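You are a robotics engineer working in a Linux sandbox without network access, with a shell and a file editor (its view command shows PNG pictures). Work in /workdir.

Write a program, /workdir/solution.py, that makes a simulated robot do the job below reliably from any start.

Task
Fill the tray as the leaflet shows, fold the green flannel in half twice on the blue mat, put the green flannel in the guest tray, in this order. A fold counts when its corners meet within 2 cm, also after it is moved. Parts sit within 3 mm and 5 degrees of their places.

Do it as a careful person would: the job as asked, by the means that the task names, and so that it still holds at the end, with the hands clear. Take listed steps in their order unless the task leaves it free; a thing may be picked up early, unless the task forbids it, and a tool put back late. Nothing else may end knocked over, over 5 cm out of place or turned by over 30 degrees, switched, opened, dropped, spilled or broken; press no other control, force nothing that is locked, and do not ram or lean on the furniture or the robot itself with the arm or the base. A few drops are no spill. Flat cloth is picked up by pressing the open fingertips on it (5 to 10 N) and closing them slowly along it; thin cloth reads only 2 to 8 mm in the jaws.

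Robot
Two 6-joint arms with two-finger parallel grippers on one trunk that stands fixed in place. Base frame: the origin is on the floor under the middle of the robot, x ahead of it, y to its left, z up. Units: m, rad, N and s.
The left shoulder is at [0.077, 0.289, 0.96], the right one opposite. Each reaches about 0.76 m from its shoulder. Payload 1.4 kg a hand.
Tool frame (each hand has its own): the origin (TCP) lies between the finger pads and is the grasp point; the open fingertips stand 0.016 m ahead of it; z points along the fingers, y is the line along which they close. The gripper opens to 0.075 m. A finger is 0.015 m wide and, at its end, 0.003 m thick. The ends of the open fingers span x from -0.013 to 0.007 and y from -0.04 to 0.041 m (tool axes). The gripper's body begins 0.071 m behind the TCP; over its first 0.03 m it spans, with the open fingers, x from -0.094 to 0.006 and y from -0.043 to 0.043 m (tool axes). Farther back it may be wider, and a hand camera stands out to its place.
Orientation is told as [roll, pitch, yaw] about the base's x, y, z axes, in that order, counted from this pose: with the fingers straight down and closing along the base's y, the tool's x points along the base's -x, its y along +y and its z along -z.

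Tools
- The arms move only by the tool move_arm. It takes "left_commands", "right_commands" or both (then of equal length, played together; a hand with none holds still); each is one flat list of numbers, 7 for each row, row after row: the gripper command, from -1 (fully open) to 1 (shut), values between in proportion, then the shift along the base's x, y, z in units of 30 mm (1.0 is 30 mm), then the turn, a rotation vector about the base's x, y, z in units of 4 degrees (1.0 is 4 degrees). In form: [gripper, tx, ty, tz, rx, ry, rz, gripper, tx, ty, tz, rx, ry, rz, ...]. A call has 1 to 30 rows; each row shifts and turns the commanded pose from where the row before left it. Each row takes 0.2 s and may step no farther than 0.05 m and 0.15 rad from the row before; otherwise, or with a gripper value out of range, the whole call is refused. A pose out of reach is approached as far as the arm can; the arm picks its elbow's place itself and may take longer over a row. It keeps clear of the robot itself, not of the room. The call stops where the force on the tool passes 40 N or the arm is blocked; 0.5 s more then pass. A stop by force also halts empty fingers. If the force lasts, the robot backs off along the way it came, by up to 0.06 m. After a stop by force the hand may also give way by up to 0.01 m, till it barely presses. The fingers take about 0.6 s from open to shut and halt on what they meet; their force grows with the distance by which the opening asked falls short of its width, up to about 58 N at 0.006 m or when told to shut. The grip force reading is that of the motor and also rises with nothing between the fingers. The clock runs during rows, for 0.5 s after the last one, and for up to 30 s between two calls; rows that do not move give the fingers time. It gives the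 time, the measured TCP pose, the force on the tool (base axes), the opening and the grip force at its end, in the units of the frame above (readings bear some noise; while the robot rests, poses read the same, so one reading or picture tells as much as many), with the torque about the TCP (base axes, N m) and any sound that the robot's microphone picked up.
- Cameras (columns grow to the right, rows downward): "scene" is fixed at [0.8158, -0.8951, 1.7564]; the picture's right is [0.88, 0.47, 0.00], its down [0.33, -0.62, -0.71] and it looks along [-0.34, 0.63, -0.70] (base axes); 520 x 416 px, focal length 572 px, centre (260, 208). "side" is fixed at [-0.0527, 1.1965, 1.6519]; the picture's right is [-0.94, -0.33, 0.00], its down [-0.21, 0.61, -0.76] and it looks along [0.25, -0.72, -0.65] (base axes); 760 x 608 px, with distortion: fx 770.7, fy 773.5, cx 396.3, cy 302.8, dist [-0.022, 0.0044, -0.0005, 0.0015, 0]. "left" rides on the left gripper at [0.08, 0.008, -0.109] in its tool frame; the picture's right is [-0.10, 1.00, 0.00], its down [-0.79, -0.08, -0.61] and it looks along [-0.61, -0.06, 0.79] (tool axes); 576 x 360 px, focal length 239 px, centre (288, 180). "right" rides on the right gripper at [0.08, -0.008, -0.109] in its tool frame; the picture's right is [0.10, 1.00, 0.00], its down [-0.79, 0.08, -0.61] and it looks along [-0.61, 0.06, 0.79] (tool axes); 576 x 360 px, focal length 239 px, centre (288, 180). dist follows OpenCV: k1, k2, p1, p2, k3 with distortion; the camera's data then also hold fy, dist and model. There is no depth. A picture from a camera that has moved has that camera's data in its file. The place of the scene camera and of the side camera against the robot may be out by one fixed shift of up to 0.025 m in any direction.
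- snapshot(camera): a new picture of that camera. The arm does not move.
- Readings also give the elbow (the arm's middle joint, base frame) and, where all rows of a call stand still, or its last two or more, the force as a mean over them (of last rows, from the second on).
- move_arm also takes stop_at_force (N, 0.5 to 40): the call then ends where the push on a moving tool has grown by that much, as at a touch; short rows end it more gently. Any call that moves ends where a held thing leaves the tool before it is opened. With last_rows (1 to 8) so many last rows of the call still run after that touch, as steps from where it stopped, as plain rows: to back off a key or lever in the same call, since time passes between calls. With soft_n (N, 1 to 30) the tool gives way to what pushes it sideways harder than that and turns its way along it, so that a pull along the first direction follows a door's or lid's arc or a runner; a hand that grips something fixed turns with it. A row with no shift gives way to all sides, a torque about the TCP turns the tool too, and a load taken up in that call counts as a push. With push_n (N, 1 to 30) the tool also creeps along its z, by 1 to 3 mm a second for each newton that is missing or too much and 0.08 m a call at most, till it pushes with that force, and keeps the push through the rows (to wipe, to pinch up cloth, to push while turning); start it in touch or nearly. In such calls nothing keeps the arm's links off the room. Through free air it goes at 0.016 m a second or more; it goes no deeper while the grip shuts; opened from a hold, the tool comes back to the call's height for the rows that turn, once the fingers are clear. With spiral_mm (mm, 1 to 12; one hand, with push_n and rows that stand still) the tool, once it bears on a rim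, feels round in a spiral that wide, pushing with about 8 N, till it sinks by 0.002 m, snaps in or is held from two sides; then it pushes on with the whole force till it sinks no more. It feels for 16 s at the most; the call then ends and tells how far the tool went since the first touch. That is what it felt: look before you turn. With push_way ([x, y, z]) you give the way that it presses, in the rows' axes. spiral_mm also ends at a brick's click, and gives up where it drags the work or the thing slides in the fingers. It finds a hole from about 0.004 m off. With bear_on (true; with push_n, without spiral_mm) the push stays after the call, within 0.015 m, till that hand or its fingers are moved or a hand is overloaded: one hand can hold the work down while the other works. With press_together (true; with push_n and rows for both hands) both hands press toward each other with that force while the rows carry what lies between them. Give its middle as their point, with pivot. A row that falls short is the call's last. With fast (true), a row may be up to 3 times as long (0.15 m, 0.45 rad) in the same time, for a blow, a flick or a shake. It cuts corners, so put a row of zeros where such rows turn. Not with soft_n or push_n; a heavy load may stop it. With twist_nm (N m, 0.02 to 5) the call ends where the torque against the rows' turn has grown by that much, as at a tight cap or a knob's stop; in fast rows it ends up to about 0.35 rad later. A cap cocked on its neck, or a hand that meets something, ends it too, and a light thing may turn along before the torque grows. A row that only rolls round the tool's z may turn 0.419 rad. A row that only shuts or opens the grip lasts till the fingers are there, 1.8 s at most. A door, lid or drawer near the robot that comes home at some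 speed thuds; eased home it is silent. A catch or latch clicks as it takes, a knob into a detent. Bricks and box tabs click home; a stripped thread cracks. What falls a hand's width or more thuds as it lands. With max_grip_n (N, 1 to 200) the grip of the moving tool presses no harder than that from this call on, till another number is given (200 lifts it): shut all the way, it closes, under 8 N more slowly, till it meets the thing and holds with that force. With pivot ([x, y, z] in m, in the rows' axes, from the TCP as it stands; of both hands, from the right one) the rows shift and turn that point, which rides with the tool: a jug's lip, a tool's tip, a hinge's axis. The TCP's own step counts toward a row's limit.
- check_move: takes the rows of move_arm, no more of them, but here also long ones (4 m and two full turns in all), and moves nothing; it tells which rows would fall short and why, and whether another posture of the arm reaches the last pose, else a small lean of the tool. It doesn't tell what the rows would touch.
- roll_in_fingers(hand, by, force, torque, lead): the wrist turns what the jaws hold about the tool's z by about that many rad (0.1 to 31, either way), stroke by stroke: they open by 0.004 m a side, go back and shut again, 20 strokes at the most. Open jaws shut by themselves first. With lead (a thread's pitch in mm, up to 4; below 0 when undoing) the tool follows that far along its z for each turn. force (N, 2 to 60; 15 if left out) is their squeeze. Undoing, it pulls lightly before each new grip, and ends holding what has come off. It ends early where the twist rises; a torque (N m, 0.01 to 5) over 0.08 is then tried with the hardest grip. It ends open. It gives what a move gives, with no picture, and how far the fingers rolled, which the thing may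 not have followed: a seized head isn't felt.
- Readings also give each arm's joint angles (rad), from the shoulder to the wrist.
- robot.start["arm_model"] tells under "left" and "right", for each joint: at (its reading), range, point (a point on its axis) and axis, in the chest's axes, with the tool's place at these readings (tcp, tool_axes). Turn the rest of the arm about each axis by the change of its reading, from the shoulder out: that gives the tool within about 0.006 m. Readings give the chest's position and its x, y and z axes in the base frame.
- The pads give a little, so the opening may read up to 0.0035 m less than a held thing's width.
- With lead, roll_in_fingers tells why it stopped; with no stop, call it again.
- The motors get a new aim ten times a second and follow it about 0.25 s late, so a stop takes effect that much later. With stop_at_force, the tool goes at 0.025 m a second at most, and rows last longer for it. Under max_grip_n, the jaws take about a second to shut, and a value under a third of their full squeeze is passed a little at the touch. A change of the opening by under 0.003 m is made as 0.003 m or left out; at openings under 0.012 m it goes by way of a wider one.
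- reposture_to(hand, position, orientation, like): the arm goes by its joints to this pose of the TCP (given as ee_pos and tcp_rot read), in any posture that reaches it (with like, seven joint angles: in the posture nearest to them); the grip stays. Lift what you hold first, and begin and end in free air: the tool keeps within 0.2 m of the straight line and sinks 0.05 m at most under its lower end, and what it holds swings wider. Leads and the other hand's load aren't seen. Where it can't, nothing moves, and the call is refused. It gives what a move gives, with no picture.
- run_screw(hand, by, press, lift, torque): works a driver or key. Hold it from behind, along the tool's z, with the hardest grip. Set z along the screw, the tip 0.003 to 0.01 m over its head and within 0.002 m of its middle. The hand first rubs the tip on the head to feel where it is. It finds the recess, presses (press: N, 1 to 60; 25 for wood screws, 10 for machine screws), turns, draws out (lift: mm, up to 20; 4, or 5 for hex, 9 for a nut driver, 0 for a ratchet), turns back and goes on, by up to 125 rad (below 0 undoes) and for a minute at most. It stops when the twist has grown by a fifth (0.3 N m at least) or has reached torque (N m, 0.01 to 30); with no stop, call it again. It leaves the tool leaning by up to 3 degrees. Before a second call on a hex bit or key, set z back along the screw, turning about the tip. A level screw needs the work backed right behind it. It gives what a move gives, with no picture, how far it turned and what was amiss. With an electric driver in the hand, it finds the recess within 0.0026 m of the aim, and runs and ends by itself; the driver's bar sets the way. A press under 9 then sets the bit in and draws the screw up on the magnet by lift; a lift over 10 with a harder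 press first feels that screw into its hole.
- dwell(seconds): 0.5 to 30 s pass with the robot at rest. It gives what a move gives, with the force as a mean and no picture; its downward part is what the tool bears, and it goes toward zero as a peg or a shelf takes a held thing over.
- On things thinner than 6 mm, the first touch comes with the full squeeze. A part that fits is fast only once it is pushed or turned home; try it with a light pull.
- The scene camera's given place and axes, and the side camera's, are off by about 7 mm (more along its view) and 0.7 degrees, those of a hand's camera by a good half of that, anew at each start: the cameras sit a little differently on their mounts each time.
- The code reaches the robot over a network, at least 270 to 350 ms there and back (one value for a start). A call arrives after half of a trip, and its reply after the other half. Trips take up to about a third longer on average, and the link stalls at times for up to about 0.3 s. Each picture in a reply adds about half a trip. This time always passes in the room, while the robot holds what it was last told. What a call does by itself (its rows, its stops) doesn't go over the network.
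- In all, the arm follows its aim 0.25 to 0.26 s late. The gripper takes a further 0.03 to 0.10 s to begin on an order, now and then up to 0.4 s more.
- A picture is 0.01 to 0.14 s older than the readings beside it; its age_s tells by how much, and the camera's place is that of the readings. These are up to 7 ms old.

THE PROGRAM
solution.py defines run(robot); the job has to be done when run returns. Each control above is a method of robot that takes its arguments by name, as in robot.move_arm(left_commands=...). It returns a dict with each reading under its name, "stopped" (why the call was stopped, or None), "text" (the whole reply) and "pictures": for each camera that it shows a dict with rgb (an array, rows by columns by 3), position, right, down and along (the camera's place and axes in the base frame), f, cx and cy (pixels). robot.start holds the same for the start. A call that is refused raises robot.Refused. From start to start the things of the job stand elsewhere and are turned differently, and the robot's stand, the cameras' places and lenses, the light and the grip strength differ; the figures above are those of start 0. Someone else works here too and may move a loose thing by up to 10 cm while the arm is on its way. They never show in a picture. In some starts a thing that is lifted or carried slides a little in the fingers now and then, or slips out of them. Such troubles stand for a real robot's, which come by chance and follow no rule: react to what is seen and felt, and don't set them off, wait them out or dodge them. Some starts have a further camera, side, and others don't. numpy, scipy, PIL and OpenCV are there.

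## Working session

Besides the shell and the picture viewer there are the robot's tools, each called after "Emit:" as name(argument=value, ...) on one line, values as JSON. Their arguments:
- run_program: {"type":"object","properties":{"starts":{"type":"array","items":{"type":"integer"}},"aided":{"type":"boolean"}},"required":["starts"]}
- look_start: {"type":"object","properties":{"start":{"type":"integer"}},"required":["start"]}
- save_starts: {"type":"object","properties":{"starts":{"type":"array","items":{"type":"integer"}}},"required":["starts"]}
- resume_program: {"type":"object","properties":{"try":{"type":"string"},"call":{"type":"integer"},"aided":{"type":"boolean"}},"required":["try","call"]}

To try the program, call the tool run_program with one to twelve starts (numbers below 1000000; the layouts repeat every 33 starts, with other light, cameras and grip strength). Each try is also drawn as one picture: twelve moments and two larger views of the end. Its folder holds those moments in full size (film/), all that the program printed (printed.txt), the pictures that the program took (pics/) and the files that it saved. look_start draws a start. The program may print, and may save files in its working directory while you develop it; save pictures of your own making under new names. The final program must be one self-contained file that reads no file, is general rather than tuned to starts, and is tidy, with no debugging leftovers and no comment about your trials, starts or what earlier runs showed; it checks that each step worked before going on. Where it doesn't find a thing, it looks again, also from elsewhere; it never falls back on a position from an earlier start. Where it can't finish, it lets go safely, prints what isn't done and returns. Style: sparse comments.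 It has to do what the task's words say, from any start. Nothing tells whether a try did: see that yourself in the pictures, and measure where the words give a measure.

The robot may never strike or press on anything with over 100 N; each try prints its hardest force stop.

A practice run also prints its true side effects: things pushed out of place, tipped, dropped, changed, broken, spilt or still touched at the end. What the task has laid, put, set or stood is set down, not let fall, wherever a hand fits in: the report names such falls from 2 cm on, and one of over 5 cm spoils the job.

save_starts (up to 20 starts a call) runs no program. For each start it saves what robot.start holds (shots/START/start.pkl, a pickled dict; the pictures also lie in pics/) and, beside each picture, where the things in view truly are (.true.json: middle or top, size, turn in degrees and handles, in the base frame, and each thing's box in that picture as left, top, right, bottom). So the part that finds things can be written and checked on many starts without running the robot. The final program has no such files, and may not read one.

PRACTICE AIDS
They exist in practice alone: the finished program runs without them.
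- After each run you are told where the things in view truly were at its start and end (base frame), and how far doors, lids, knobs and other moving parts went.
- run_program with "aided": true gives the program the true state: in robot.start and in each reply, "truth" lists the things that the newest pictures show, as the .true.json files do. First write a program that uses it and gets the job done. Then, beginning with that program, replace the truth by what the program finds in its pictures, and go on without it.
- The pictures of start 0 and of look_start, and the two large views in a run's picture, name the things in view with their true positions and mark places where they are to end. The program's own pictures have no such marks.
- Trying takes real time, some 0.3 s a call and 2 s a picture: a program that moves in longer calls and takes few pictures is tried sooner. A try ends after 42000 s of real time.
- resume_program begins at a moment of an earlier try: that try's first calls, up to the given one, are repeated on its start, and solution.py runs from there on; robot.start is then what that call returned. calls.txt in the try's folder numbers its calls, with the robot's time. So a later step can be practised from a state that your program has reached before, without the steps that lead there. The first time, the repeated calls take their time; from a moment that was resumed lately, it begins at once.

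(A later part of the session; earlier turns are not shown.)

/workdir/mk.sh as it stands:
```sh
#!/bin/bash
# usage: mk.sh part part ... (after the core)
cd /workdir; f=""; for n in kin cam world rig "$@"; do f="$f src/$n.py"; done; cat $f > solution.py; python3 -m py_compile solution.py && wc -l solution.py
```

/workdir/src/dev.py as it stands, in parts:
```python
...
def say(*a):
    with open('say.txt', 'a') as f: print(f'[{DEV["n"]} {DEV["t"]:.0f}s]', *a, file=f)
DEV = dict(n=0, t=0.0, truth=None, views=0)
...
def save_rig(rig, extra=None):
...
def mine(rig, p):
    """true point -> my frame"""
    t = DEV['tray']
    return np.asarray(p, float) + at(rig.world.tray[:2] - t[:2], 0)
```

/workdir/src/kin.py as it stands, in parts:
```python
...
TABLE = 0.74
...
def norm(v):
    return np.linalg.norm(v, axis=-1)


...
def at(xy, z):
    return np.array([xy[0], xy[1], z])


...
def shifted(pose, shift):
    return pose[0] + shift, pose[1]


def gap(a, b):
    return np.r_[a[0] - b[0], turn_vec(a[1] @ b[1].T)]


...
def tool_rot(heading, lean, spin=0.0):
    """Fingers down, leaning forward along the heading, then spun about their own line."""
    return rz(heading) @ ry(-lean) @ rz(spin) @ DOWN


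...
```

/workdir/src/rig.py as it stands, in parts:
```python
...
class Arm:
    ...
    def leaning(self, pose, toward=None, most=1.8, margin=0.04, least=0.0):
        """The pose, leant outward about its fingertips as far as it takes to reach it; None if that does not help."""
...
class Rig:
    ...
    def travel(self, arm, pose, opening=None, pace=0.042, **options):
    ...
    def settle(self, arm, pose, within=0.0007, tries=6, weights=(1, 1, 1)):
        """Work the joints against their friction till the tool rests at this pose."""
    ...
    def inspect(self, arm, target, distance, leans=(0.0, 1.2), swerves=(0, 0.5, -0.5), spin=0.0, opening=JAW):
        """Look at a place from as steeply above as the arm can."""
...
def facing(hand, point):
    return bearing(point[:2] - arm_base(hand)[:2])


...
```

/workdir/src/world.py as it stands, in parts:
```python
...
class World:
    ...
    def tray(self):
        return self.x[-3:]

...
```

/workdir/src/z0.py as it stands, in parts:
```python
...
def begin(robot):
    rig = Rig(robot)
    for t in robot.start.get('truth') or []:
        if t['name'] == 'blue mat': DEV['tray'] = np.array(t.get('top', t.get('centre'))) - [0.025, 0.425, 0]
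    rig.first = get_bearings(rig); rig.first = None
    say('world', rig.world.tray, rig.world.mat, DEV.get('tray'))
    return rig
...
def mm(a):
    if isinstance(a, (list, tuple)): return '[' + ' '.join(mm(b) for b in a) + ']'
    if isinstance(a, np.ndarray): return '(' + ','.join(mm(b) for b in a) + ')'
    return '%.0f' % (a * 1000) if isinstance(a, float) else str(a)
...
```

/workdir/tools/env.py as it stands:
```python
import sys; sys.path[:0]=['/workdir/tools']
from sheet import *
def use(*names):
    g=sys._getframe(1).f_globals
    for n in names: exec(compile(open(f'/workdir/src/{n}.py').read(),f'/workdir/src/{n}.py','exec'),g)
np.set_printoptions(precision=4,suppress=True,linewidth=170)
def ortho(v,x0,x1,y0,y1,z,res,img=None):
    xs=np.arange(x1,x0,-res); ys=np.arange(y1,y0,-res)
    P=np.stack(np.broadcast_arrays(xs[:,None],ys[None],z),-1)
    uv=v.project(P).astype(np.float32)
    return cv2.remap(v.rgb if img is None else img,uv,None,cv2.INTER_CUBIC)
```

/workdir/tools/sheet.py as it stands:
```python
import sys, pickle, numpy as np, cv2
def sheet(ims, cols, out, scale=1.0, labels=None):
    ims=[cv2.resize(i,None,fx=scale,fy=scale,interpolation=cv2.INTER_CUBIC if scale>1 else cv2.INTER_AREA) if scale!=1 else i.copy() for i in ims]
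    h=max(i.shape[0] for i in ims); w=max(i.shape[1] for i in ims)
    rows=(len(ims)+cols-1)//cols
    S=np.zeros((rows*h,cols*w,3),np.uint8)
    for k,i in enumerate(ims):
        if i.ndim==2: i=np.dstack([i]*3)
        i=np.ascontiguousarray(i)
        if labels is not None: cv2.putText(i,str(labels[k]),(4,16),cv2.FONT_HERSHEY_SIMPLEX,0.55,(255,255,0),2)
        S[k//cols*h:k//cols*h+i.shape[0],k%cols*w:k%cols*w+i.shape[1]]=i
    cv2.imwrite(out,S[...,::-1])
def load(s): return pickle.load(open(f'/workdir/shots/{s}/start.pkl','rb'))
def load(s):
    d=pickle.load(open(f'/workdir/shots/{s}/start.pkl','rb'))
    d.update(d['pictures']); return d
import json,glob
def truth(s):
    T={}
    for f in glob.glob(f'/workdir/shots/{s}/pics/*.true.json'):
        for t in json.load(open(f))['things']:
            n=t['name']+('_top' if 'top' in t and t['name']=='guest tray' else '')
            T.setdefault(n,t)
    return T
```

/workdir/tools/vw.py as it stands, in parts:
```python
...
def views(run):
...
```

View /workdir/v/a.png

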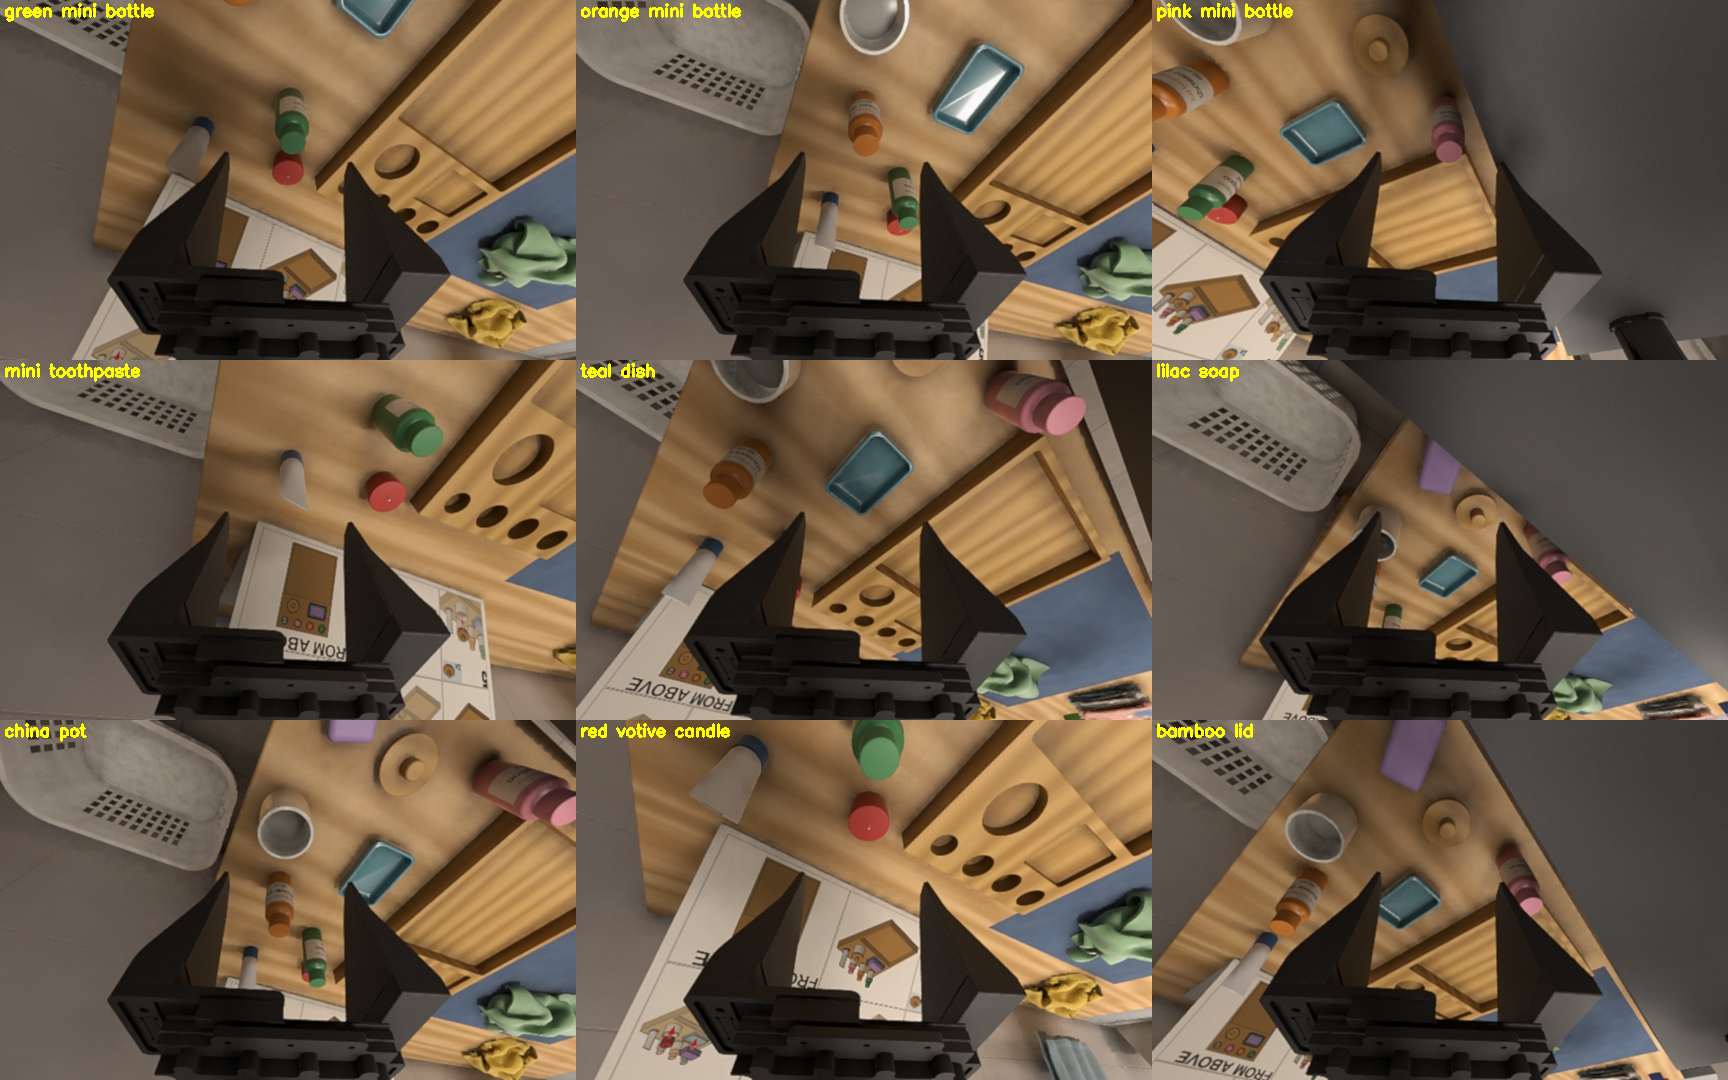

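View /workdir/start0/pics/000_scene.png

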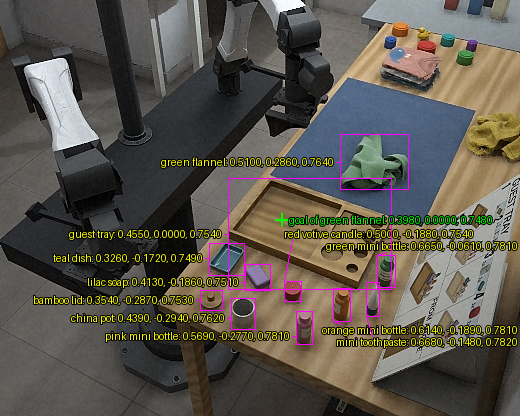

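```bash
cd /workdir
cat > src/p1.py <<'E'

NAMES = ['green mini bottle','orange mini bottle','pink mini bottle','mini toothpaste','teal dish','lilac soap','china pot','red votive candle','bamboo lid']
class Blob:
    def __init__(s, c, size): s.c, s.h, s.r = c, size[2], max(size[:2]) / 2 * 1.1
    def distance(s, p): return np.maximum(norm(p[..., :2] - s.c[:2]) - s.r, p[..., 2] - TABLE - s.h)
def run(robot):
    rig = begin(robot); R = rig.arms['right']; tray = rig.world.tray
    T = {}
    for t in robot.start['truth']:
        if t['name'] in NAMES: T[t['name']] = t
    for off, spin in (((-0.08, -0.23), 0), ((0.06, -0.2), 1.0), ((0.06, -0.25), -1.0), ((0.21, -0.18), 0)):
        try:
            v = rig.inspect(R, at(tray[:2] + off, TABLE + 0.02), 0.31, spin=spin); say('survey', v.n, v.tray_met)
        except Trouble as e: say(e)
        for t in DEV['truth']:
            if t['name'] in NAMES: T[t['name']] = t
    rig.things = [Blob(mine(rig, t['centre']), t['size']) for t in T.values()]
    close = round(DEV['tray'][0] * 1000 + DEV['tray'][1] * 2000) % 3 == 0 or abs(DEV['tray'][1]) < 1e-4
    for name, t in T.items():
        c = mine(rig, t['centre'])
        for dist, leans, sw, spin in ((0.19, (0.0, 1.2), (0, 0.5, -0.5), 0), (0.16, (0.5, 1.3), (0.6, 0.3), 0), (0.16, (0.5, 1.3), (-0.6, -0.3), 0), (0.17, (0.0, 0.8), (0,), 1.5))[:4 if close else 1]:
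            try:
                v = rig.inspect(R, c, dist, leans, sw, spin); say('close', name, v.n, v.tray_met)
            except Trouble as e: say(name, e)
    J = []
    old = rig.send
    def send(commands, *a, **k):
        before = R.read; ok = old(commands, *a, **k); J.append((R.aim, before, R.read, R.q, len(commands['right']))); return ok
    rig.send = send
    rng = np.random.default_rng(int(tray[0] * 1e6))
    p = at(tray[:2] + [0.1, -0.05], TABLE + 0.14)
    pose = R.leaning((p, tool_rot(facing('right', p), 0.2)), margin=0.12)
    rig.travel(R, pose)
    for k in range(10):
        pose = shifted(pose, np.r_[rng.normal(0, 0.0012, 2), -0.003 if k % 5 else 0.004])
        n = len(J); ok = rig.settle(R, pose, 0.0005); say('settle', ok, len(J) - n, mm(10 * gap(pose, R.pose)))
    pickle.dump(J, open('joints.pkl', 'wb'))
    save_rig(rig, DEV['tray']) if rig.__dict__.pop('send') else 0
E
./mk.sh setup z0 p1 dev; cd tools; python3 -c "
from env import *
for s in range(33):
    t=np.array(truth(s)['blue mat']['top'])-[.025,.425,0]; print(s,t[:2],round(t[0]*1000+t[1]*2000)%3==0 or abs(t[1])<1e-4, end=' | ')
"
```

```text
1185 solution.py
0 [0.455 0.   ] True | 1 [ 0.505 -0.1  ] False | 2 [ 0.405 -0.05 ] False | 3 [0.455 0.   ] True | 4 [ 0.455 -0.1  ] True | 5 [0.505 0.05 ] False | 6 [ 0.455 -0.05 ] False | 7 [0.455 0.   ] True | 8 [0.455 0.05 ] True | 9 [0.405 0.   ] True | 10 [0.405 0.   ] True | 11 [0.355 0.05 ] False | 12 [ 0.455 -0.1  ] True | 13 [ 0.505 -0.1  ] False | 14 [0.405 0.   ] True | 15 [0.355 0.1  ] True | 16 [ 0.455 -0.05 ] False | 17 [0.455 0.05 ] True | 18 [ 0.405 -0.1  ] False | 19 [ 0.455 -0.1  ] True | 20 [0.355 0.05 ] False | 21 [0.455 0.05 ] True | 22 [0.405 0.   ] True | 23 [ 0.455 -0.05 ] False | 24 [ 0.505 -0.05 ] True | 25 [ 0.455 -0.05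 ] False | 26 [ 0.405 -0.05 ] False | 27 [0.405 0.1  ] False | 28 [ 0.505 -0.05 ] True | 29 [0.455 0.   ] True | 30 [ 0.505 -0.05 ] True | 31 [0.455 0.1  ] False | 32 [0.455 0.05 ] True | 
```

Emit:
run_program(starts=[0,1,5,11,15,18,27,31,23,12], aided=true)

```text
start 0: the program ran to its end; ended at 247 s after 151 calls; force stops 0; side effects: none; picture: runs/025_start0/film.png
truly, at the start (base frame, m): green mini bottle middle [0.665, -0.061, 0.781], turned 22.0 degrees; orange mini bottle middle [0.614, -0.189, 0.781], turned -105.0 degrees; pink mini bottle middle [0.569, -0.277, 0.781], turned 121.0 degrees; mini toothpaste middle [0.668, -0.148, 0.782], turned 118.0 degrees; teal dish middle [0.326, -0.172, 0.749], turned -90.0 degrees; lilac soap middle [0.413, -0.186, 0.751], turned -32.0 degrees; china pot middle [0.439, -0.294, 0.762], turned -32.0 degrees; red votive candle middle [0.5, -0.188, 0.754], turned 49.0 degrees; bamboo lid middle [0.354, -0.287, 0.753], turned 105.0 degrees; green flannel middle [0.51, 0.286, 0.764], its own corners [[0.596, 0.283, 0.748], [0.507, 0.253, 0.743], [0.554, 0.227, 0.76], [0.446, 0.427, 0.744]], 22% lying open; blue mat top [0.48, 0.425, 0.74], turned 90.0 degrees; guest tray top [0.398, 0.0, 0.748], turned -90.0 degrees; guest tray middle [0.455, 0.0, 0.754], turned -90.0 degrees
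truly, at the end (base frame, m): green mini bottle middle [0.665, -0.061, 0.781], turned 22.0 degrees; orange mini bottle middle [0.614, -0.189, 0.781], turned -105.0 degrees; pink mini bottle middle [0.569, -0.277, 0.781], turned 121.0 degrees; mini toothpaste middle [0.668, -0.148, 0.782], turned 118.0 degrees; teal dish middle [0.326, -0.172, 0.749], turned -90.0 degrees; lilac soap middle [0.413, -0.186, 0.751], turned -32.0 degrees; china pot middle [0.439, -0.294, 0.762], turned -32.0 degrees; red votive candle middle [0.5, -0.188, 0.754], turned 49.0 degrees; bamboo lid middle [0.354, -0.287, 0.753], turned 105.0 degrees; green flannel middle [0.51, 0.286, 0.764], its own corners [[0.596, 0.283, 0.748], [0.507, 0.253, 0.743], [0.554, 0.227, 0.76], [0.446, 0.427, 0.744]], 22% lying open; blue mat top [0.48, 0.425, 0.74], turned 90.0 degrees; guest tray top [0.398, 0.0, 0.748], turned -90.0 degrees; guest tray middle [0.455, 0.0, 0.754], turned -90.0 degrees; leaflet middle [0.812, -0.093, 0.873], turned -87.0 degrees; folded pink t-shirt middle [0.446, 0.811, 0.79], turned -90.0 degrees; folded cream t-shirt middle [0.449, 0.804, 0.77], turned -89.0 degrees

start 1: the program ran to its end; ended at 162 s after 109 calls; force stops 0; side effects: none; picture: runs/025_start1/film.png
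truly, at the start (base frame, m): green mini bottle middle [0.536, -0.273, 0.781], turned -89.0 degrees; orange mini bottle middle [0.63, -0.428, 0.781], turned -82.0 degrees; pink mini bottle middle [0.675, -0.314, 0.781], turned 114.0 degrees; mini toothpaste middle [0.674, -0.256, 0.782], turned -103.0 degrees; teal dish middle [0.369, -0.289, 0.749], turned 71.0 degrees; lilac soap middle [0.467, -0.291, 0.751], turned -112.0 degrees; china pot middle [0.523, -0.386, 0.762], turned 83.0 degrees; red votive candle middle [0.706, -0.375, 0.754], turned -124.0 degrees; bamboo lid middle [0.424, -0.379, 0.753], turned 77.0 degrees; green flannel middle [0.526, 0.249, 0.764], its own corners [[0.609, 0.267, 0.748], [0.528, 0.223, 0.743], [0.589, 0.216, 0.75], [0.437, 0.372, 0.743]], 21% lying open; blue mat top [0.53, 0.325, 0.74], turned 90.0 degrees; guest tray top [0.448, -0.1, 0.748], turned -90.0 degrees; guest tray middle [0.505, -0.1, 0.754], turned -90.0 degrees
truly, at the end (base frame, m): green mini bottle middle [0.536, -0.273, 0.781], turned -89.0 degrees; orange mini bottle middle [0.63, -0.428, 0.781], turned -82.0 degrees; pink mini bottle middle [0.675, -0.314, 0.781], turned 114.0 degrees; mini toothpaste middle [0.674, -0.256, 0.782], turned -103.0 degrees; teal dish middle [0.369, -0.289, 0.749], turned 71.0 degrees; lilac soap middle [0.467, -0.291, 0.751], turned -112.0 degrees; china pot middle [0.523, -0.386, 0.762], turned 83.0 degrees; red votive candle middle [0.706, -0.375, 0.754], turned -124.0 degrees; bamboo lid middle [0.424, -0.379, 0.753], turned 77.0 degrees; green flannel middle [0.526, 0.249, 0.764], its own corners [[0.609, 0.267, 0.748], [0.528, 0.223, 0.743], [0.589, 0.216, 0.75], [0.437, 0.372, 0.743]], 21% lying open; guest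 tray top [0.448, -0.1, 0.748], turned -90.0 degrees; guest tray middle [0.505, -0.1, 0.754], turned -90.0 degrees; leaflet middle [0.862, -0.21, 0.873], turned -90.0 degrees; folded pink t-shirt middle [0.496, 0.711, 0.79], turned -90.0 degrees; folded cream t-shirt middle [0.499, 0.704, 0.77], turned -89.0 degrees; folded blue t-shirt middle [0.503, 0.708, 0.75], turned -91.0 degrees

start 5: the program ran to its end; ended at 177 s after 111 calls; force stops 0; side effects: none; picture: runs/025_start5/film.png
truly, at the start (base frame, m): green mini bottle middle [0.535, -0.169, 0.781], turned -31.0 degrees; orange mini bottle middle [0.682, -0.115, 0.781], turned -180.0 degrees; pink mini bottle middle [0.537, -0.244, 0.781], turned 113.0 degrees; mini toothpaste middle [0.612, -0.108, 0.782], turned 159.0 degrees; teal dish middle [0.383, -0.125, 0.749], turned 84.0 degrees; lilac soap middle [0.465, -0.142, 0.751], turned -88.0 degrees; china pot middle [0.461, -0.227, 0.762], turned -163.0 degrees; red votive candle middle [0.656, -0.214, 0.754], turned -156.0 degrees; bamboo lid middle [0.348, -0.223, 0.753], turned 81.0 degrees; green flannel middle [0.527, 0.393, 0.766], its own corners [[0.6, 0.493, 0.743], [0.539, 0.367, 0.743], [0.591, 0.388, 0.763], [0.418, 0.483, 0.743]], 26% lying open; blue mat top [0.53, 0.475, 0.74], turned 90.0 degrees; guest tray top [0.448, 0.05, 0.748], turned -90.0 degrees; guest tray middle [0.505, 0.05, 0.754], turned -90.0 degrees
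truly, at the end (base frame, m): green mini bottle middle [0.535, -0.169, 0.781], turned -31.0 degrees; orange mini bottle middle [0.682, -0.115, 0.781], turned -180.0 degrees; pink mini bottle middle [0.537, -0.244, 0.781], turned 113.0 degrees; mini toothpaste middle [0.612, -0.108, 0.782], turned 159.0 degrees; teal dish middle [0.383, -0.125, 0.749], turned 84.0 degrees; lilac soap middle [0.465, -0.142, 0.751], turned -88.0 degrees; china pot middle [0.461, -0.227, 0.762], turned -163.0 degrees; red votive candle middle [0.656, -0.214, 0.754], turned -156.0 degrees; bamboo lid middle [0.348, -0.223, 0.753], turned 81.0 degrees; green flannel middle [0.527, 0.393, 0.766], its own corners [[0.6, 0.493, 0.743], [0.539, 0.367, 0.743], [0.591, 0.388, 0.763], [0.418, 0.483, 0.743]], 26% lying open; blue mat top [0.53, 0.475, 0.74], turned 90.0 degrees; guest tray top [0.448, 0.05, 0.748], turned -90.0 degrees; guest tray middle [0.505, 0.05, 0.754], turned -90.0 degrees; leaflet middle [0.875, 0.031, 0.873], turned -92.0 degrees; folded pink t-shirt middle [0.496, 0.861, 0.79], turned -90.0 degrees; folded cream t-shirt middle [0.499, 0.854, 0.77], turned -89.0 degrees

start 11: the program ran to its end; ended at 174 s after 111 calls; force stops 0; side effects: none; picture: runs/025_start11/film.png
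truly, at the start (base frame, m): green mini bottle middle [0.42, -0.285, 0.781], turned 129.0 degrees; orange mini bottle middle [0.567, -0.222, 0.781], turned -17.0 degrees; pink mini bottle middle [0.47, -0.154, 0.781], turned -4.0 degrees; mini toothpaste middle [0.38, -0.102, 0.782], turned 74.0 degrees; teal dish middle [0.308, -0.155, 0.749], turned 106.0 degrees; lilac soap middle [0.532, -0.117, 0.751], turned 91.0 degrees; china pot middle [0.349, -0.264, 0.762], turned -33.0 degrees; red votive candle middle [0.391, -0.173, 0.754], turned -133.0 degrees; bamboo lid middle [0.22, -0.177, 0.753], turned 40.0 degrees; green flannel middle [0.429, 0.385, 0.767], its own corners [[0.505, 0.47, 0.767], [0.441, 0.364, 0.743], [0.496, 0.391, 0.758], [0.328, 0.479, 0.743]], 22% lying open; blue mat top [0.38, 0.475, 0.74], turned 90.0 degrees; guest tray top [0.298, 0.05, 0.748], turned -90.0 degrees; guest tray middle [0.355, 0.05, 0.754], turned -90.0 degrees
truly, at the end (base frame, m): green mini bottle middle [0.42, -0.285, 0.781], turned 129.0 degrees; orange mini bottle middle [0.567, -0.222, 0.781], turned -17.0 degrees; pink mini bottle middle [0.47, -0.154, 0.781], turned -4.0 degrees; mini toothpaste middle [0.38, -0.102, 0.782], turned 74.0 degrees; teal dish middle [0.308, -0.155, 0.749], turned 106.0 degrees; lilac soap middle [0.532, -0.117, 0.751], turned 91.0 degrees; china pot middle [0.349, -0.264, 0.762], turned -33.0 degrees; red votive candle middle [0.391, -0.173, 0.754], turned -133.0 degrees; bamboo lid middle [0.22, -0.177, 0.753], turned 40.0 degrees; green flannel middle [0.429, 0.385, 0.767], its own corners [[0.505, 0.47, 0.767], [0.441, 0.364, 0.743], [0.496, 0.391, 0.758], [0.328, 0.479, 0.743]], 22% lying open; blue mat top [0.38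, 0.475, 0.74], turned 90.0 degrees; guest tray top [0.298, 0.05, 0.748], turned -90.0 degrees; guest tray middle [0.355, 0.05, 0.754], turned -90.0 degrees; leaflet middle [0.707, -0.056, 0.873], turned -89.0 degrees; folded pink t-shirt middle [0.346, 0.861, 0.79], turned -90.0 degrees; folded cream t-shirt middle [0.349, 0.854, 0.77], turned -89.0 degrees

start 15: the program ran to its end; ended at 211 s after 132 calls; force stops 0; side effects: none; picture: runs/025_start15/film.png
truly, at the start (base frame, m): green mini bottle middle [0.448, -0.092, 0.781], turned -130.0 degrees; orange mini bottle middle [0.381, -0.175, 0.781], turned -68.0 degrees; pink mini bottle middle [0.194, -0.051, 0.781], turned -68.0 degrees; mini toothpaste middle [0.523, -0.159, 0.782], turned -101.0 degrees; teal dish middle [0.32, -0.084, 0.749], turned 1.0 degrees; lilac soap middle [0.201, -0.198, 0.751], turned -156.0 degrees; china pot middle [0.305, -0.204, 0.762], turned 17.0 degrees; red votive candle middle [0.515, -0.053, 0.754], turned -26.0 degrees; bamboo lid middle [0.22, -0.13, 0.753], turned 7.0 degrees; green flannel middle [0.456, 0.425, 0.765], its own corners [[0.562, 0.461, 0.744], [0.457, 0.39, 0.744], [0.496, 0.349, 0.746], [0.377, 0.564, 0.745]], 24% lying open; blue mat top [0.38, 0.525, 0.74], turned 90.0 degrees; guest tray top [0.298, 0.1, 0.748], turned -90.0 degrees; guest tray middle [0.355, 0.1, 0.754], turned -90.0 degrees
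truly, at the end (base frame, m): green mini bottle middle [0.448, -0.092, 0.781], turned -130.0 degrees; orange mini bottle middle [0.381, -0.175, 0.781], turned -68.0 degrees; pink mini bottle middle [0.194, -0.051, 0.781], turned -68.0 degrees; mini toothpaste middle [0.523, -0.159, 0.782], turned -101.0 degrees; teal dish middle [0.32, -0.084, 0.749], turned 1.0 degrees; lilac soap middle [0.201, -0.198, 0.751], turned -156.0 degrees; china pot middle [0.305, -0.204, 0.762], turned 17.0 degrees; red votive candle middle [0.515, -0.053, 0.754], turned -26.0 degrees; bamboo lid middle [0.22, -0.13, 0.753], turned 7.0 degrees; green flannel middle [0.456, 0.425, 0.765], its own corners [[0.562, 0.461, 0.744], [0.457, 0.39, 0.744], [0.496, 0.349, 0.746], [0.377, 0.564, 0.745]], 24% lying open; blue mat top [0.38, 0.525, 0.74], turned 90.0 degrees; guest tray top [0.298, 0.1, 0.748], turned -90.0 degrees; guest tray middle [0.355, 0.1, 0.754], turned -90.0 degrees; leaflet middle [0.717, 0.032, 0.873], turned -94.0 degrees; folded pink t-shirt middle [0.345, 0.911, 0.79], turned -90.0 degrees; folded cream t-shirt middle [0.349, 0.904, 0.77], turned -89.0 degrees

start 18: the program ran to its end; ended at 170 s after 106 calls; force stops 0; side effects: none; picture: runs/025_start18/film.png
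truly, at the start (base frame, m): green mini bottle middle [0.362, -0.352, 0.781], turned -119.0 degrees; orange mini bottle middle [0.528, -0.388, 0.781], turned 168.0 degrees; pink mini bottle middle [0.501, -0.314, 0.781], turned 33.0 degrees; mini toothpaste middle [0.514, -0.245, 0.782], turned -159.0 degrees; teal dish middle [0.261, -0.274, 0.749], turned -111.0 degrees; lilac soap middle [0.588, -0.278, 0.751], turned 97.0 degrees; china pot middle [0.3, -0.433, 0.762], turned 31.0 degrees; red votive candle middle [0.619, -0.373, 0.754], turned 3.0 degrees; bamboo lid middle [0.389, -0.283, 0.753], turned -143.0 degrees; green flannel middle [0.48, 0.215, 0.763], its own corners [[0.553, 0.305, 0.744], [0.493, 0.182, 0.743], [0.546, 0.185, 0.751], [0.366, 0.314, 0.743]], 24% lying open; blue mat top [0.43, 0.325, 0.74], turned 90.0 degrees; guest tray top [0.348, -0.1, 0.748], turned -90.0 degrees; guest tray middle [0.405, -0.1, 0.754], turned -90.0 degrees
truly, at the end (base frame, m): green mini bottle middle [0.362, -0.352, 0.781], turned -119.0 degrees; orange mini bottle middle [0.528, -0.388, 0.781], turned 168.0 degrees; pink mini bottle middle [0.501, -0.314, 0.781], turned 33.0 degrees; mini toothpaste middle [0.514, -0.245, 0.782], turned -159.0 degrees; teal dish middle [0.261, -0.274, 0.749], turned -111.0 degrees; lilac soap middle [0.588, -0.278, 0.751], turned 97.0 degrees; china pot middle [0.3, -0.433, 0.762], turned 31.0 degrees; red votive candle middle [0.619, -0.373, 0.754], turned 3.0 degrees; bamboo lid middle [0.389, -0.283, 0.753], turned -143.0 degrees; green flannel middle [0.48, 0.215, 0.763], its own corners [[0.553, 0.305, 0.744], [0.493, 0.182, 0.743], [0.546, 0.185, 0.751], [0.366, 0.314, 0.743]], 24% lying open; guest tray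 top [0.348, -0.1, 0.748], turned -90.0 degrees; guest tray middle [0.405, -0.1, 0.754], turned -90.0 degrees; leaflet middle [0.772, -0.211, 0.873], turned -88.0 degrees; folded pink t-shirt middle [0.396, 0.711, 0.79], turned -90.0 degrees; folded cream t-shirt middle [0.399, 0.704, 0.77], turned -89.0 degrees; folded blue t-shirt middle [0.403, 0.708, 0.75], turned -91.0 degrees

start 27: the program ran to its end; ended at 177 s after 112 calls; force stops 0; side effects: none; picture: runs/025_start27/film.png
truly, at the start (base frame, m): green mini bottle middle [0.369, -0.141, 0.781], turned -86.0 degrees; orange mini bottle middle [0.456, -0.22, 0.781], turned -81.0 degrees; pink mini bottle middle [0.615, -0.047, 0.781], turned -59.0 degrees; mini toothpaste middle [0.502, -0.093, 0.782], turned 25.0 degrees; teal dish middle [0.268, -0.084, 0.749], turned -86.0 degrees; lilac soap middle [0.364, -0.084, 0.751], turned 11.0 degrees; china pot middle [0.363, -0.213, 0.762], turned -14.0 degrees; red votive candle middle [0.519, -0.161, 0.754], turned 90.0 degrees; bamboo lid middle [0.247, -0.189, 0.753], turned 98.0 degrees; green flannel middle [0.411, 0.392, 0.765], its own corners [[0.489, 0.431, 0.749], [0.426, 0.362, 0.744], [0.474, 0.364, 0.762], [0.29, 0.483, 0.744]], 22% lying open; blue mat top [0.43, 0.525, 0.74], turned 90.0 degrees; guest tray top [0.348, 0.1, 0.748], turned -90.0 degrees; guest tray middle [0.405, 0.1, 0.754], turned -90.0 degrees
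truly, at the end (base frame, m): green mini bottle middle [0.369, -0.141, 0.781], turned -86.0 degrees; orange mini bottle middle [0.456, -0.22, 0.781], turned -81.0 degrees; pink mini bottle middle [0.615, -0.047, 0.781], turned -59.0 degrees; mini toothpaste middle [0.502, -0.093, 0.782], turned 25.0 degrees; teal dish middle [0.268, -0.084, 0.749], turned -86.0 degrees; lilac soap middle [0.364, -0.084, 0.751], turned 11.0 degrees; china pot middle [0.363, -0.213, 0.762], turned -14.0 degrees; red votive candle middle [0.519, -0.161, 0.754], turned 90.0 degrees; bamboo lid middle [0.247, -0.189, 0.753], turned 98.0 degrees; green flannel middle [0.411, 0.392, 0.765], its own corners [[0.489, 0.431, 0.749], [0.426, 0.362, 0.744], [0.474, 0.364, 0.762], [0.29, 0.483, 0.744]], 22% lying open; blue mat top [0.43, 0.525, 0.74], turned 90.0 degrees; guest tray top [0.348, 0.1, 0.748], turned -90.0 degrees; guest tray middle [0.405, 0.1, 0.754], turned -90.0 degrees; leaflet middle [0.773, -0.001, 0.873], turned -91.0 degrees; folded pink t-shirt middle [0.396, 0.911, 0.79], turned -90.0 degrees; folded cream t-shirt middle [0.399, 0.904, 0.77], turned -89.0 degrees

start 31: the program ran to its end; ended at 165 s after 111 calls; force stops 0; side effects: none; picture: runs/025_start31/film.png
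truly, at the start (base frame, m): green mini bottle middle [0.588, -0.173, 0.781], turned -10.0 degrees; orange mini bottle middle [0.545, -0.077, 0.781], turned 97.0 degrees; pink mini bottle middle [0.664, -0.101, 0.781], turned 84.0 degrees; mini toothpaste middle [0.676, 0.07, 0.782], turned 18.0 degrees; teal dish middle [0.339, -0.072, 0.749], turned -15.0 degrees; lilac soap middle [0.489, -0.175, 0.751], turned 145.0 degrees; china pot middle [0.479, -0.091, 0.762], turned -15.0 degrees; red votive candle middle [0.599, -0.119, 0.754], turned -83.0 degrees; bamboo lid middle [0.319, -0.154, 0.753], turned -102.0 degrees; green flannel middle [0.427, 0.426, 0.763], its own corners [[0.511, 0.504, 0.744], [0.443, 0.394, 0.743], [0.493, 0.394, 0.751], [0.313, 0.527, 0.743]], 24% lying open; blue mat top [0.48, 0.525, 0.74], turned 90.0 degrees; guest tray top [0.398, 0.1, 0.748], turned -90.0 degrees; guest tray middle [0.455, 0.1, 0.754], turned -90.0 degrees
truly, at the end (base frame, m): green mini bottle middle [0.588, -0.173, 0.781], turned -10.0 degrees; orange mini bottle middle [0.545, -0.077, 0.781], turned 97.0 degrees; pink mini bottle middle [0.664, -0.101, 0.781], turned 84.0 degrees; mini toothpaste middle [0.676, 0.07, 0.782], turned 18.0 degrees; teal dish middle [0.339, -0.072, 0.749], turned -15.0 degrees; lilac soap middle [0.489, -0.175, 0.751], turned 145.0 degrees; china pot middle [0.479, -0.091, 0.762], turned -15.0 degrees; red votive candle middle [0.599, -0.119, 0.754], turned -83.0 degrees; bamboo lid middle [0.319, -0.154, 0.753], turned -102.0 degrees; green flannel middle [0.427, 0.426, 0.763], its own corners [[0.511, 0.504, 0.744], [0.443, 0.394, 0.743], [0.493, 0.394, 0.751], [0.313, 0.527, 0.743]], 24% lying open; blue mat top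 [0.48, 0.525, 0.74], turned 90.0 degrees; guest tray top [0.398, 0.1, 0.748], turned -90.0 degrees; guest tray middle [0.455, 0.1, 0.754], turned -90.0 degrees; leaflet middle [0.808, 0.032, 0.873], turned -90.0 degrees

start 23: the program ran to its end; ended at 170 s after 115 calls; force stops 0; side effects: none; picture: runs/025_start23/film.png
truly, at the start (base frame, m): green mini bottle middle [0.646, -0.334, 0.781], turned -125.0 degrees; orange mini bottle middle [0.621, -0.249, 0.781], turned 155.0 degrees; pink mini bottle middle [0.492, -0.329, 0.781], turned 74.0 degrees; mini toothpaste middle [0.549, -0.197, 0.782], turned -153.0 degrees; teal dish middle [0.417, -0.333, 0.749], turned 95.0 degrees; lilac soap middle [0.349, -0.223, 0.751], turned -169.0 degrees; china pot middle [0.572, -0.342, 0.762], turned 162.0 degrees; red votive candle middle [0.431, -0.244, 0.754], turned -138.0 degrees; bamboo lid middle [0.512, -0.269, 0.753], turned -90.0 degrees; green flannel middle [0.497, 0.212, 0.763], its own corners [[0.566, 0.304, 0.744], [0.511, 0.179, 0.744], [0.564, 0.181, 0.751], [0.383, 0.312, 0.743]], 24% lying open; blue mat top [0.48, 0.375, 0.74], turned 90.0 degrees; guest tray top [0.398, -0.05, 0.748], turned -90.0 degrees; guest tray middle [0.455, -0.05, 0.754], turned -90.0 degrees
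truly, at the end (base frame, m): green mini bottle middle [0.646, -0.334, 0.781], turned -125.0 degrees; orange mini bottle middle [0.621, -0.249, 0.781], turned 155.0 degrees; pink mini bottle middle [0.492, -0.329, 0.781], turned 74.0 degrees; mini toothpaste middle [0.549, -0.197, 0.782], turned -153.0 degrees; teal dish middle [0.417, -0.333, 0.749], turned 95.0 degrees; lilac soap middle [0.349, -0.223, 0.751], turned -169.0 degrees; china pot middle [0.572, -0.342, 0.762], turned 162.0 degrees; red votive candle middle [0.431, -0.244, 0.754], turned -138.0 degrees; bamboo lid middle [0.512, -0.269, 0.753], turned -90.0 degrees; green flannel middle [0.497, 0.212, 0.763], its own corners [[0.566, 0.304, 0.744], [0.511, 0.179, 0.744], [0.564, 0.181, 0.751], [0.383, 0.312, 0.743]], 24% lying open; blue mat top [0.48, 0.375, 0.74], turned 90.0 degrees; guest tray top [0.398, -0.05, 0.748], turned -90.0 degrees; guest tray middle [0.455, -0.05, 0.754], turned -90.0 degrees; leaflet middle [0.807, -0.1, 0.873], turned -85.0 degrees; folded pink t-shirt middle [0.446, 0.761, 0.79], turned -90.0 degrees; folded cream t-shirt middle [0.449, 0.754, 0.77], turned -89.0 degrees

start 12: the program ran to its end; ended at 246 s after 149 calls; force stops 0; side effects: none; picture: runs/025_start12/film.png
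truly, at the start (base frame, m): green mini bottle middle [0.662, -0.234, 0.781], turned 101.0 degrees; orange mini bottle middle [0.652, -0.401, 0.781], turned 58.0 degrees; pink mini bottle middle [0.419, -0.261, 0.781], turned -14.0 degrees; mini toothpaste middle [0.638, -0.32, 0.782], turned -108.0 degrees; teal dish middle [0.34, -0.301, 0.749], turned -118.0 degrees; lilac soap middle [0.525, -0.303, 0.751], turned 129.0 degrees; china pot middle [0.424, -0.345, 0.762], turned -96.0 degrees; red votive candle middle [0.583, -0.392, 0.754], turned 95.0 degrees; bamboo lid middle [0.342, -0.4, 0.753], turned -4.0 degrees; green flannel middle [0.451, 0.213, 0.764], its own corners [[0.535, 0.236, 0.745], [0.454, 0.188, 0.743], [0.514, 0.18, 0.757], [0.36, 0.333, 0.743]], 21% lying open; blue mat top [0.48, 0.325, 0.74], turned 90.0 degrees; guest tray top [0.398, -0.1, 0.748], turned -90.0 degrees; guest tray middle [0.455, -0.1, 0.754], turned -90.0 degrees
truly, at the end (base frame, m): green mini bottle middle [0.662, -0.234, 0.781], turned 101.0 degrees; orange mini bottle middle [0.652, -0.401, 0.781], turned 58.0 degrees; pink mini bottle middle [0.419, -0.261, 0.781], turned -14.0 degrees; mini toothpaste middle [0.638, -0.32, 0.782], turned -108.0 degrees; teal dish middle [0.34, -0.301, 0.749], turned -118.0 degrees; lilac soap middle [0.525, -0.303, 0.751], turned 129.0 degrees; china pot middle [0.424, -0.345, 0.762], turned -96.0 degrees; red votive candle middle [0.583, -0.392, 0.754], turned 95.0 degrees; bamboo lid middle [0.342, -0.4, 0.753], turned -4.0 degrees; green flannel middle [0.451, 0.213, 0.764], its own corners [[0.535, 0.236, 0.745], [0.454, 0.188, 0.743], [0.514, 0.18, 0.757], [0.36, 0.333, 0.743]], 21% lying open; blue mat top [0.48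, 0.325, 0.74], turned 90.0 degrees; guest tray top [0.398, -0.1, 0.748], turned -90.0 degrees; guest tray middle [0.455, -0.1, 0.754], turned -90.0 degrees; leaflet middle [0.811, -0.129, 0.873], turned -87.0 degrees; folded pink t-shirt middle [0.446, 0.711, 0.79], turned -90.0 degrees; folded cream t-shirt middle [0.449, 0.704, 0.77], turned -89.0 degrees
```

```bash
cd /workdir/tools; cat ../runs/025_start0/say.txt | cut -c1-150 | head -70; python3 - <<'E'
from vw import *
V=[v for v in views('025_start0') if v.camera=='right'][5:9]+[v for v in views('025_start15') if v.camera=='right'][5:9]
sheet([v.rgb for v in V],2,'../v/a.png',1.2,[v.n for v in V])
E
```

```text
[28 54s] world [ 0.4572 -0.0007 -0.0035] [ 0.4837  0.4246 -0.0032] [0.455 0.    0.74 ]
[30 57s] survey 30 0.9901477832512315
[32 60s] survey 32 0.9857954545454546
[34 66s] survey 34 None
[36 70s] survey 36 0.9754901960784313
[38 73s] close green mini bottle 38 0.7868852459016393
[38 73s] green mini bottle the right hand finds no place to look from
[40 76s] close green mini bottle 40 None
[40 76s] green mini bottle the right hand finds no place to look from
[42 79s] close orange mini bottle 42 0.9411764705882353
[44 82s] close orange mini bottle 44 0.9047619047619048
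[46 85s] close orange mini bottle 46 None
[46 85s] orange mini bottle the right hand finds no place to look from
[48 88s] close pink mini bottle 48 0.9905660377358491
[50 90s] close pink mini bottle 50 0.924901185770751
[52 94s] close pink mini bottle 52 None
[54 99s] close pink mini bottle 54 0.9404761904761905
[56 104s] close mini toothpaste 56 0.7831325301204819
[58 106s] close mini toothpaste 58 0.8716577540106952
[58 106s] mini toothpaste the right hand finds no place to look from
[58 106s] mini toothpaste the right hand finds no place to look from
[60 110s] close teal dish 60 0.9777777777777777
[62 113s] close teal dish 62 0.84688995215311
[62 113s] teal dish the right hand finds no place to look from
[64 117s] close teal dish 64 0.821917808219178
[66 121s] close lilac soap 66 0.9591836734693877
[68 124s] close lilac soap 68 0.8615819209039548
[70 128s] close lilac soap 70 0.871900826446281
[72 133s] close lilac soap 72 0.9039301310043668
[74 138s] close china pot 74 0.9506172839506173
[74 138s] china pot the right hand finds no place to look from
[74 138s] china pot the right hand finds no place to look from
[74 138s] china pot the right hand finds no place to look from
[76 141s] close red votive candle 76 0.9637096774193549
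[78 144s] close red votive candle 78 0.8634538152610441
[80 148s] close red votive candle 80 0.891156462585034
[82 153s] close red votive candle 82 0.84
[84 157s] close bamboo lid 84 0.9260869565217391
[86 160s] close bamboo lid 86 0.6875
[88 164s] close bamboo lid 88 None
[90 169s] close bamboo lid 90 0.93
[97 181s] settle False 6 (8,8,59,55,-119,61)
[103 188s] settle False 6 (3,-5,-21,-12,-12,-36)
[109 195s] settle False 6 (15,9,21,21,-46,32)
[115 203s] settle False 6 (-19,-10,-49,-21,84,-18)
[121 210s] settle False 6 (21,7,31,67,-51,-61)
[127 218s] settle False 6 (-18,-12,-2,11,37,-46)
[133 225s] settle False 6 (18,-4,25,52,-57,-5)
[139 232s] settle False 6 (-11,-10,-39,-6,52,-22)
[145 240s] settle False 6 (6,-15,-8,-2,0,-12)
[151 247s] settle False 6 (7,2,13,34,-34,-5)
[151 247s] Traceback (most recent call last):
  File "solution.py", line 1158, in run
    try: _run(Spy(robot))
         ~~~~^^^^^^^^^^^^
  File "solution.py", line 1121, in run
    save_rig(rig, DEV['tray']) if rig.__dict__.pop('send') else 0
    ~~~~~~~~^^^^^^^^^^^^^^^^^^
  File "solution.py", line 1170, in save_rig
    pickle.dump((plain(rig), extra, DEV['n']), open(f'rig_{DEV["n"]}.pkl', 'wb'))
    ~~~~~~~~~~~^^^^^^^^^^^^^^^^^^^^^^^^^^^^^^^^^^^^^^^^^^^^^^^^^^^^^^^^^^^^^^^^^^
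_pickle.PicklingError: Can't pickle <class '<run_path>.Blob'>: import of module '<run_path>' failed

[151 247s] cpu 6.016226125
```

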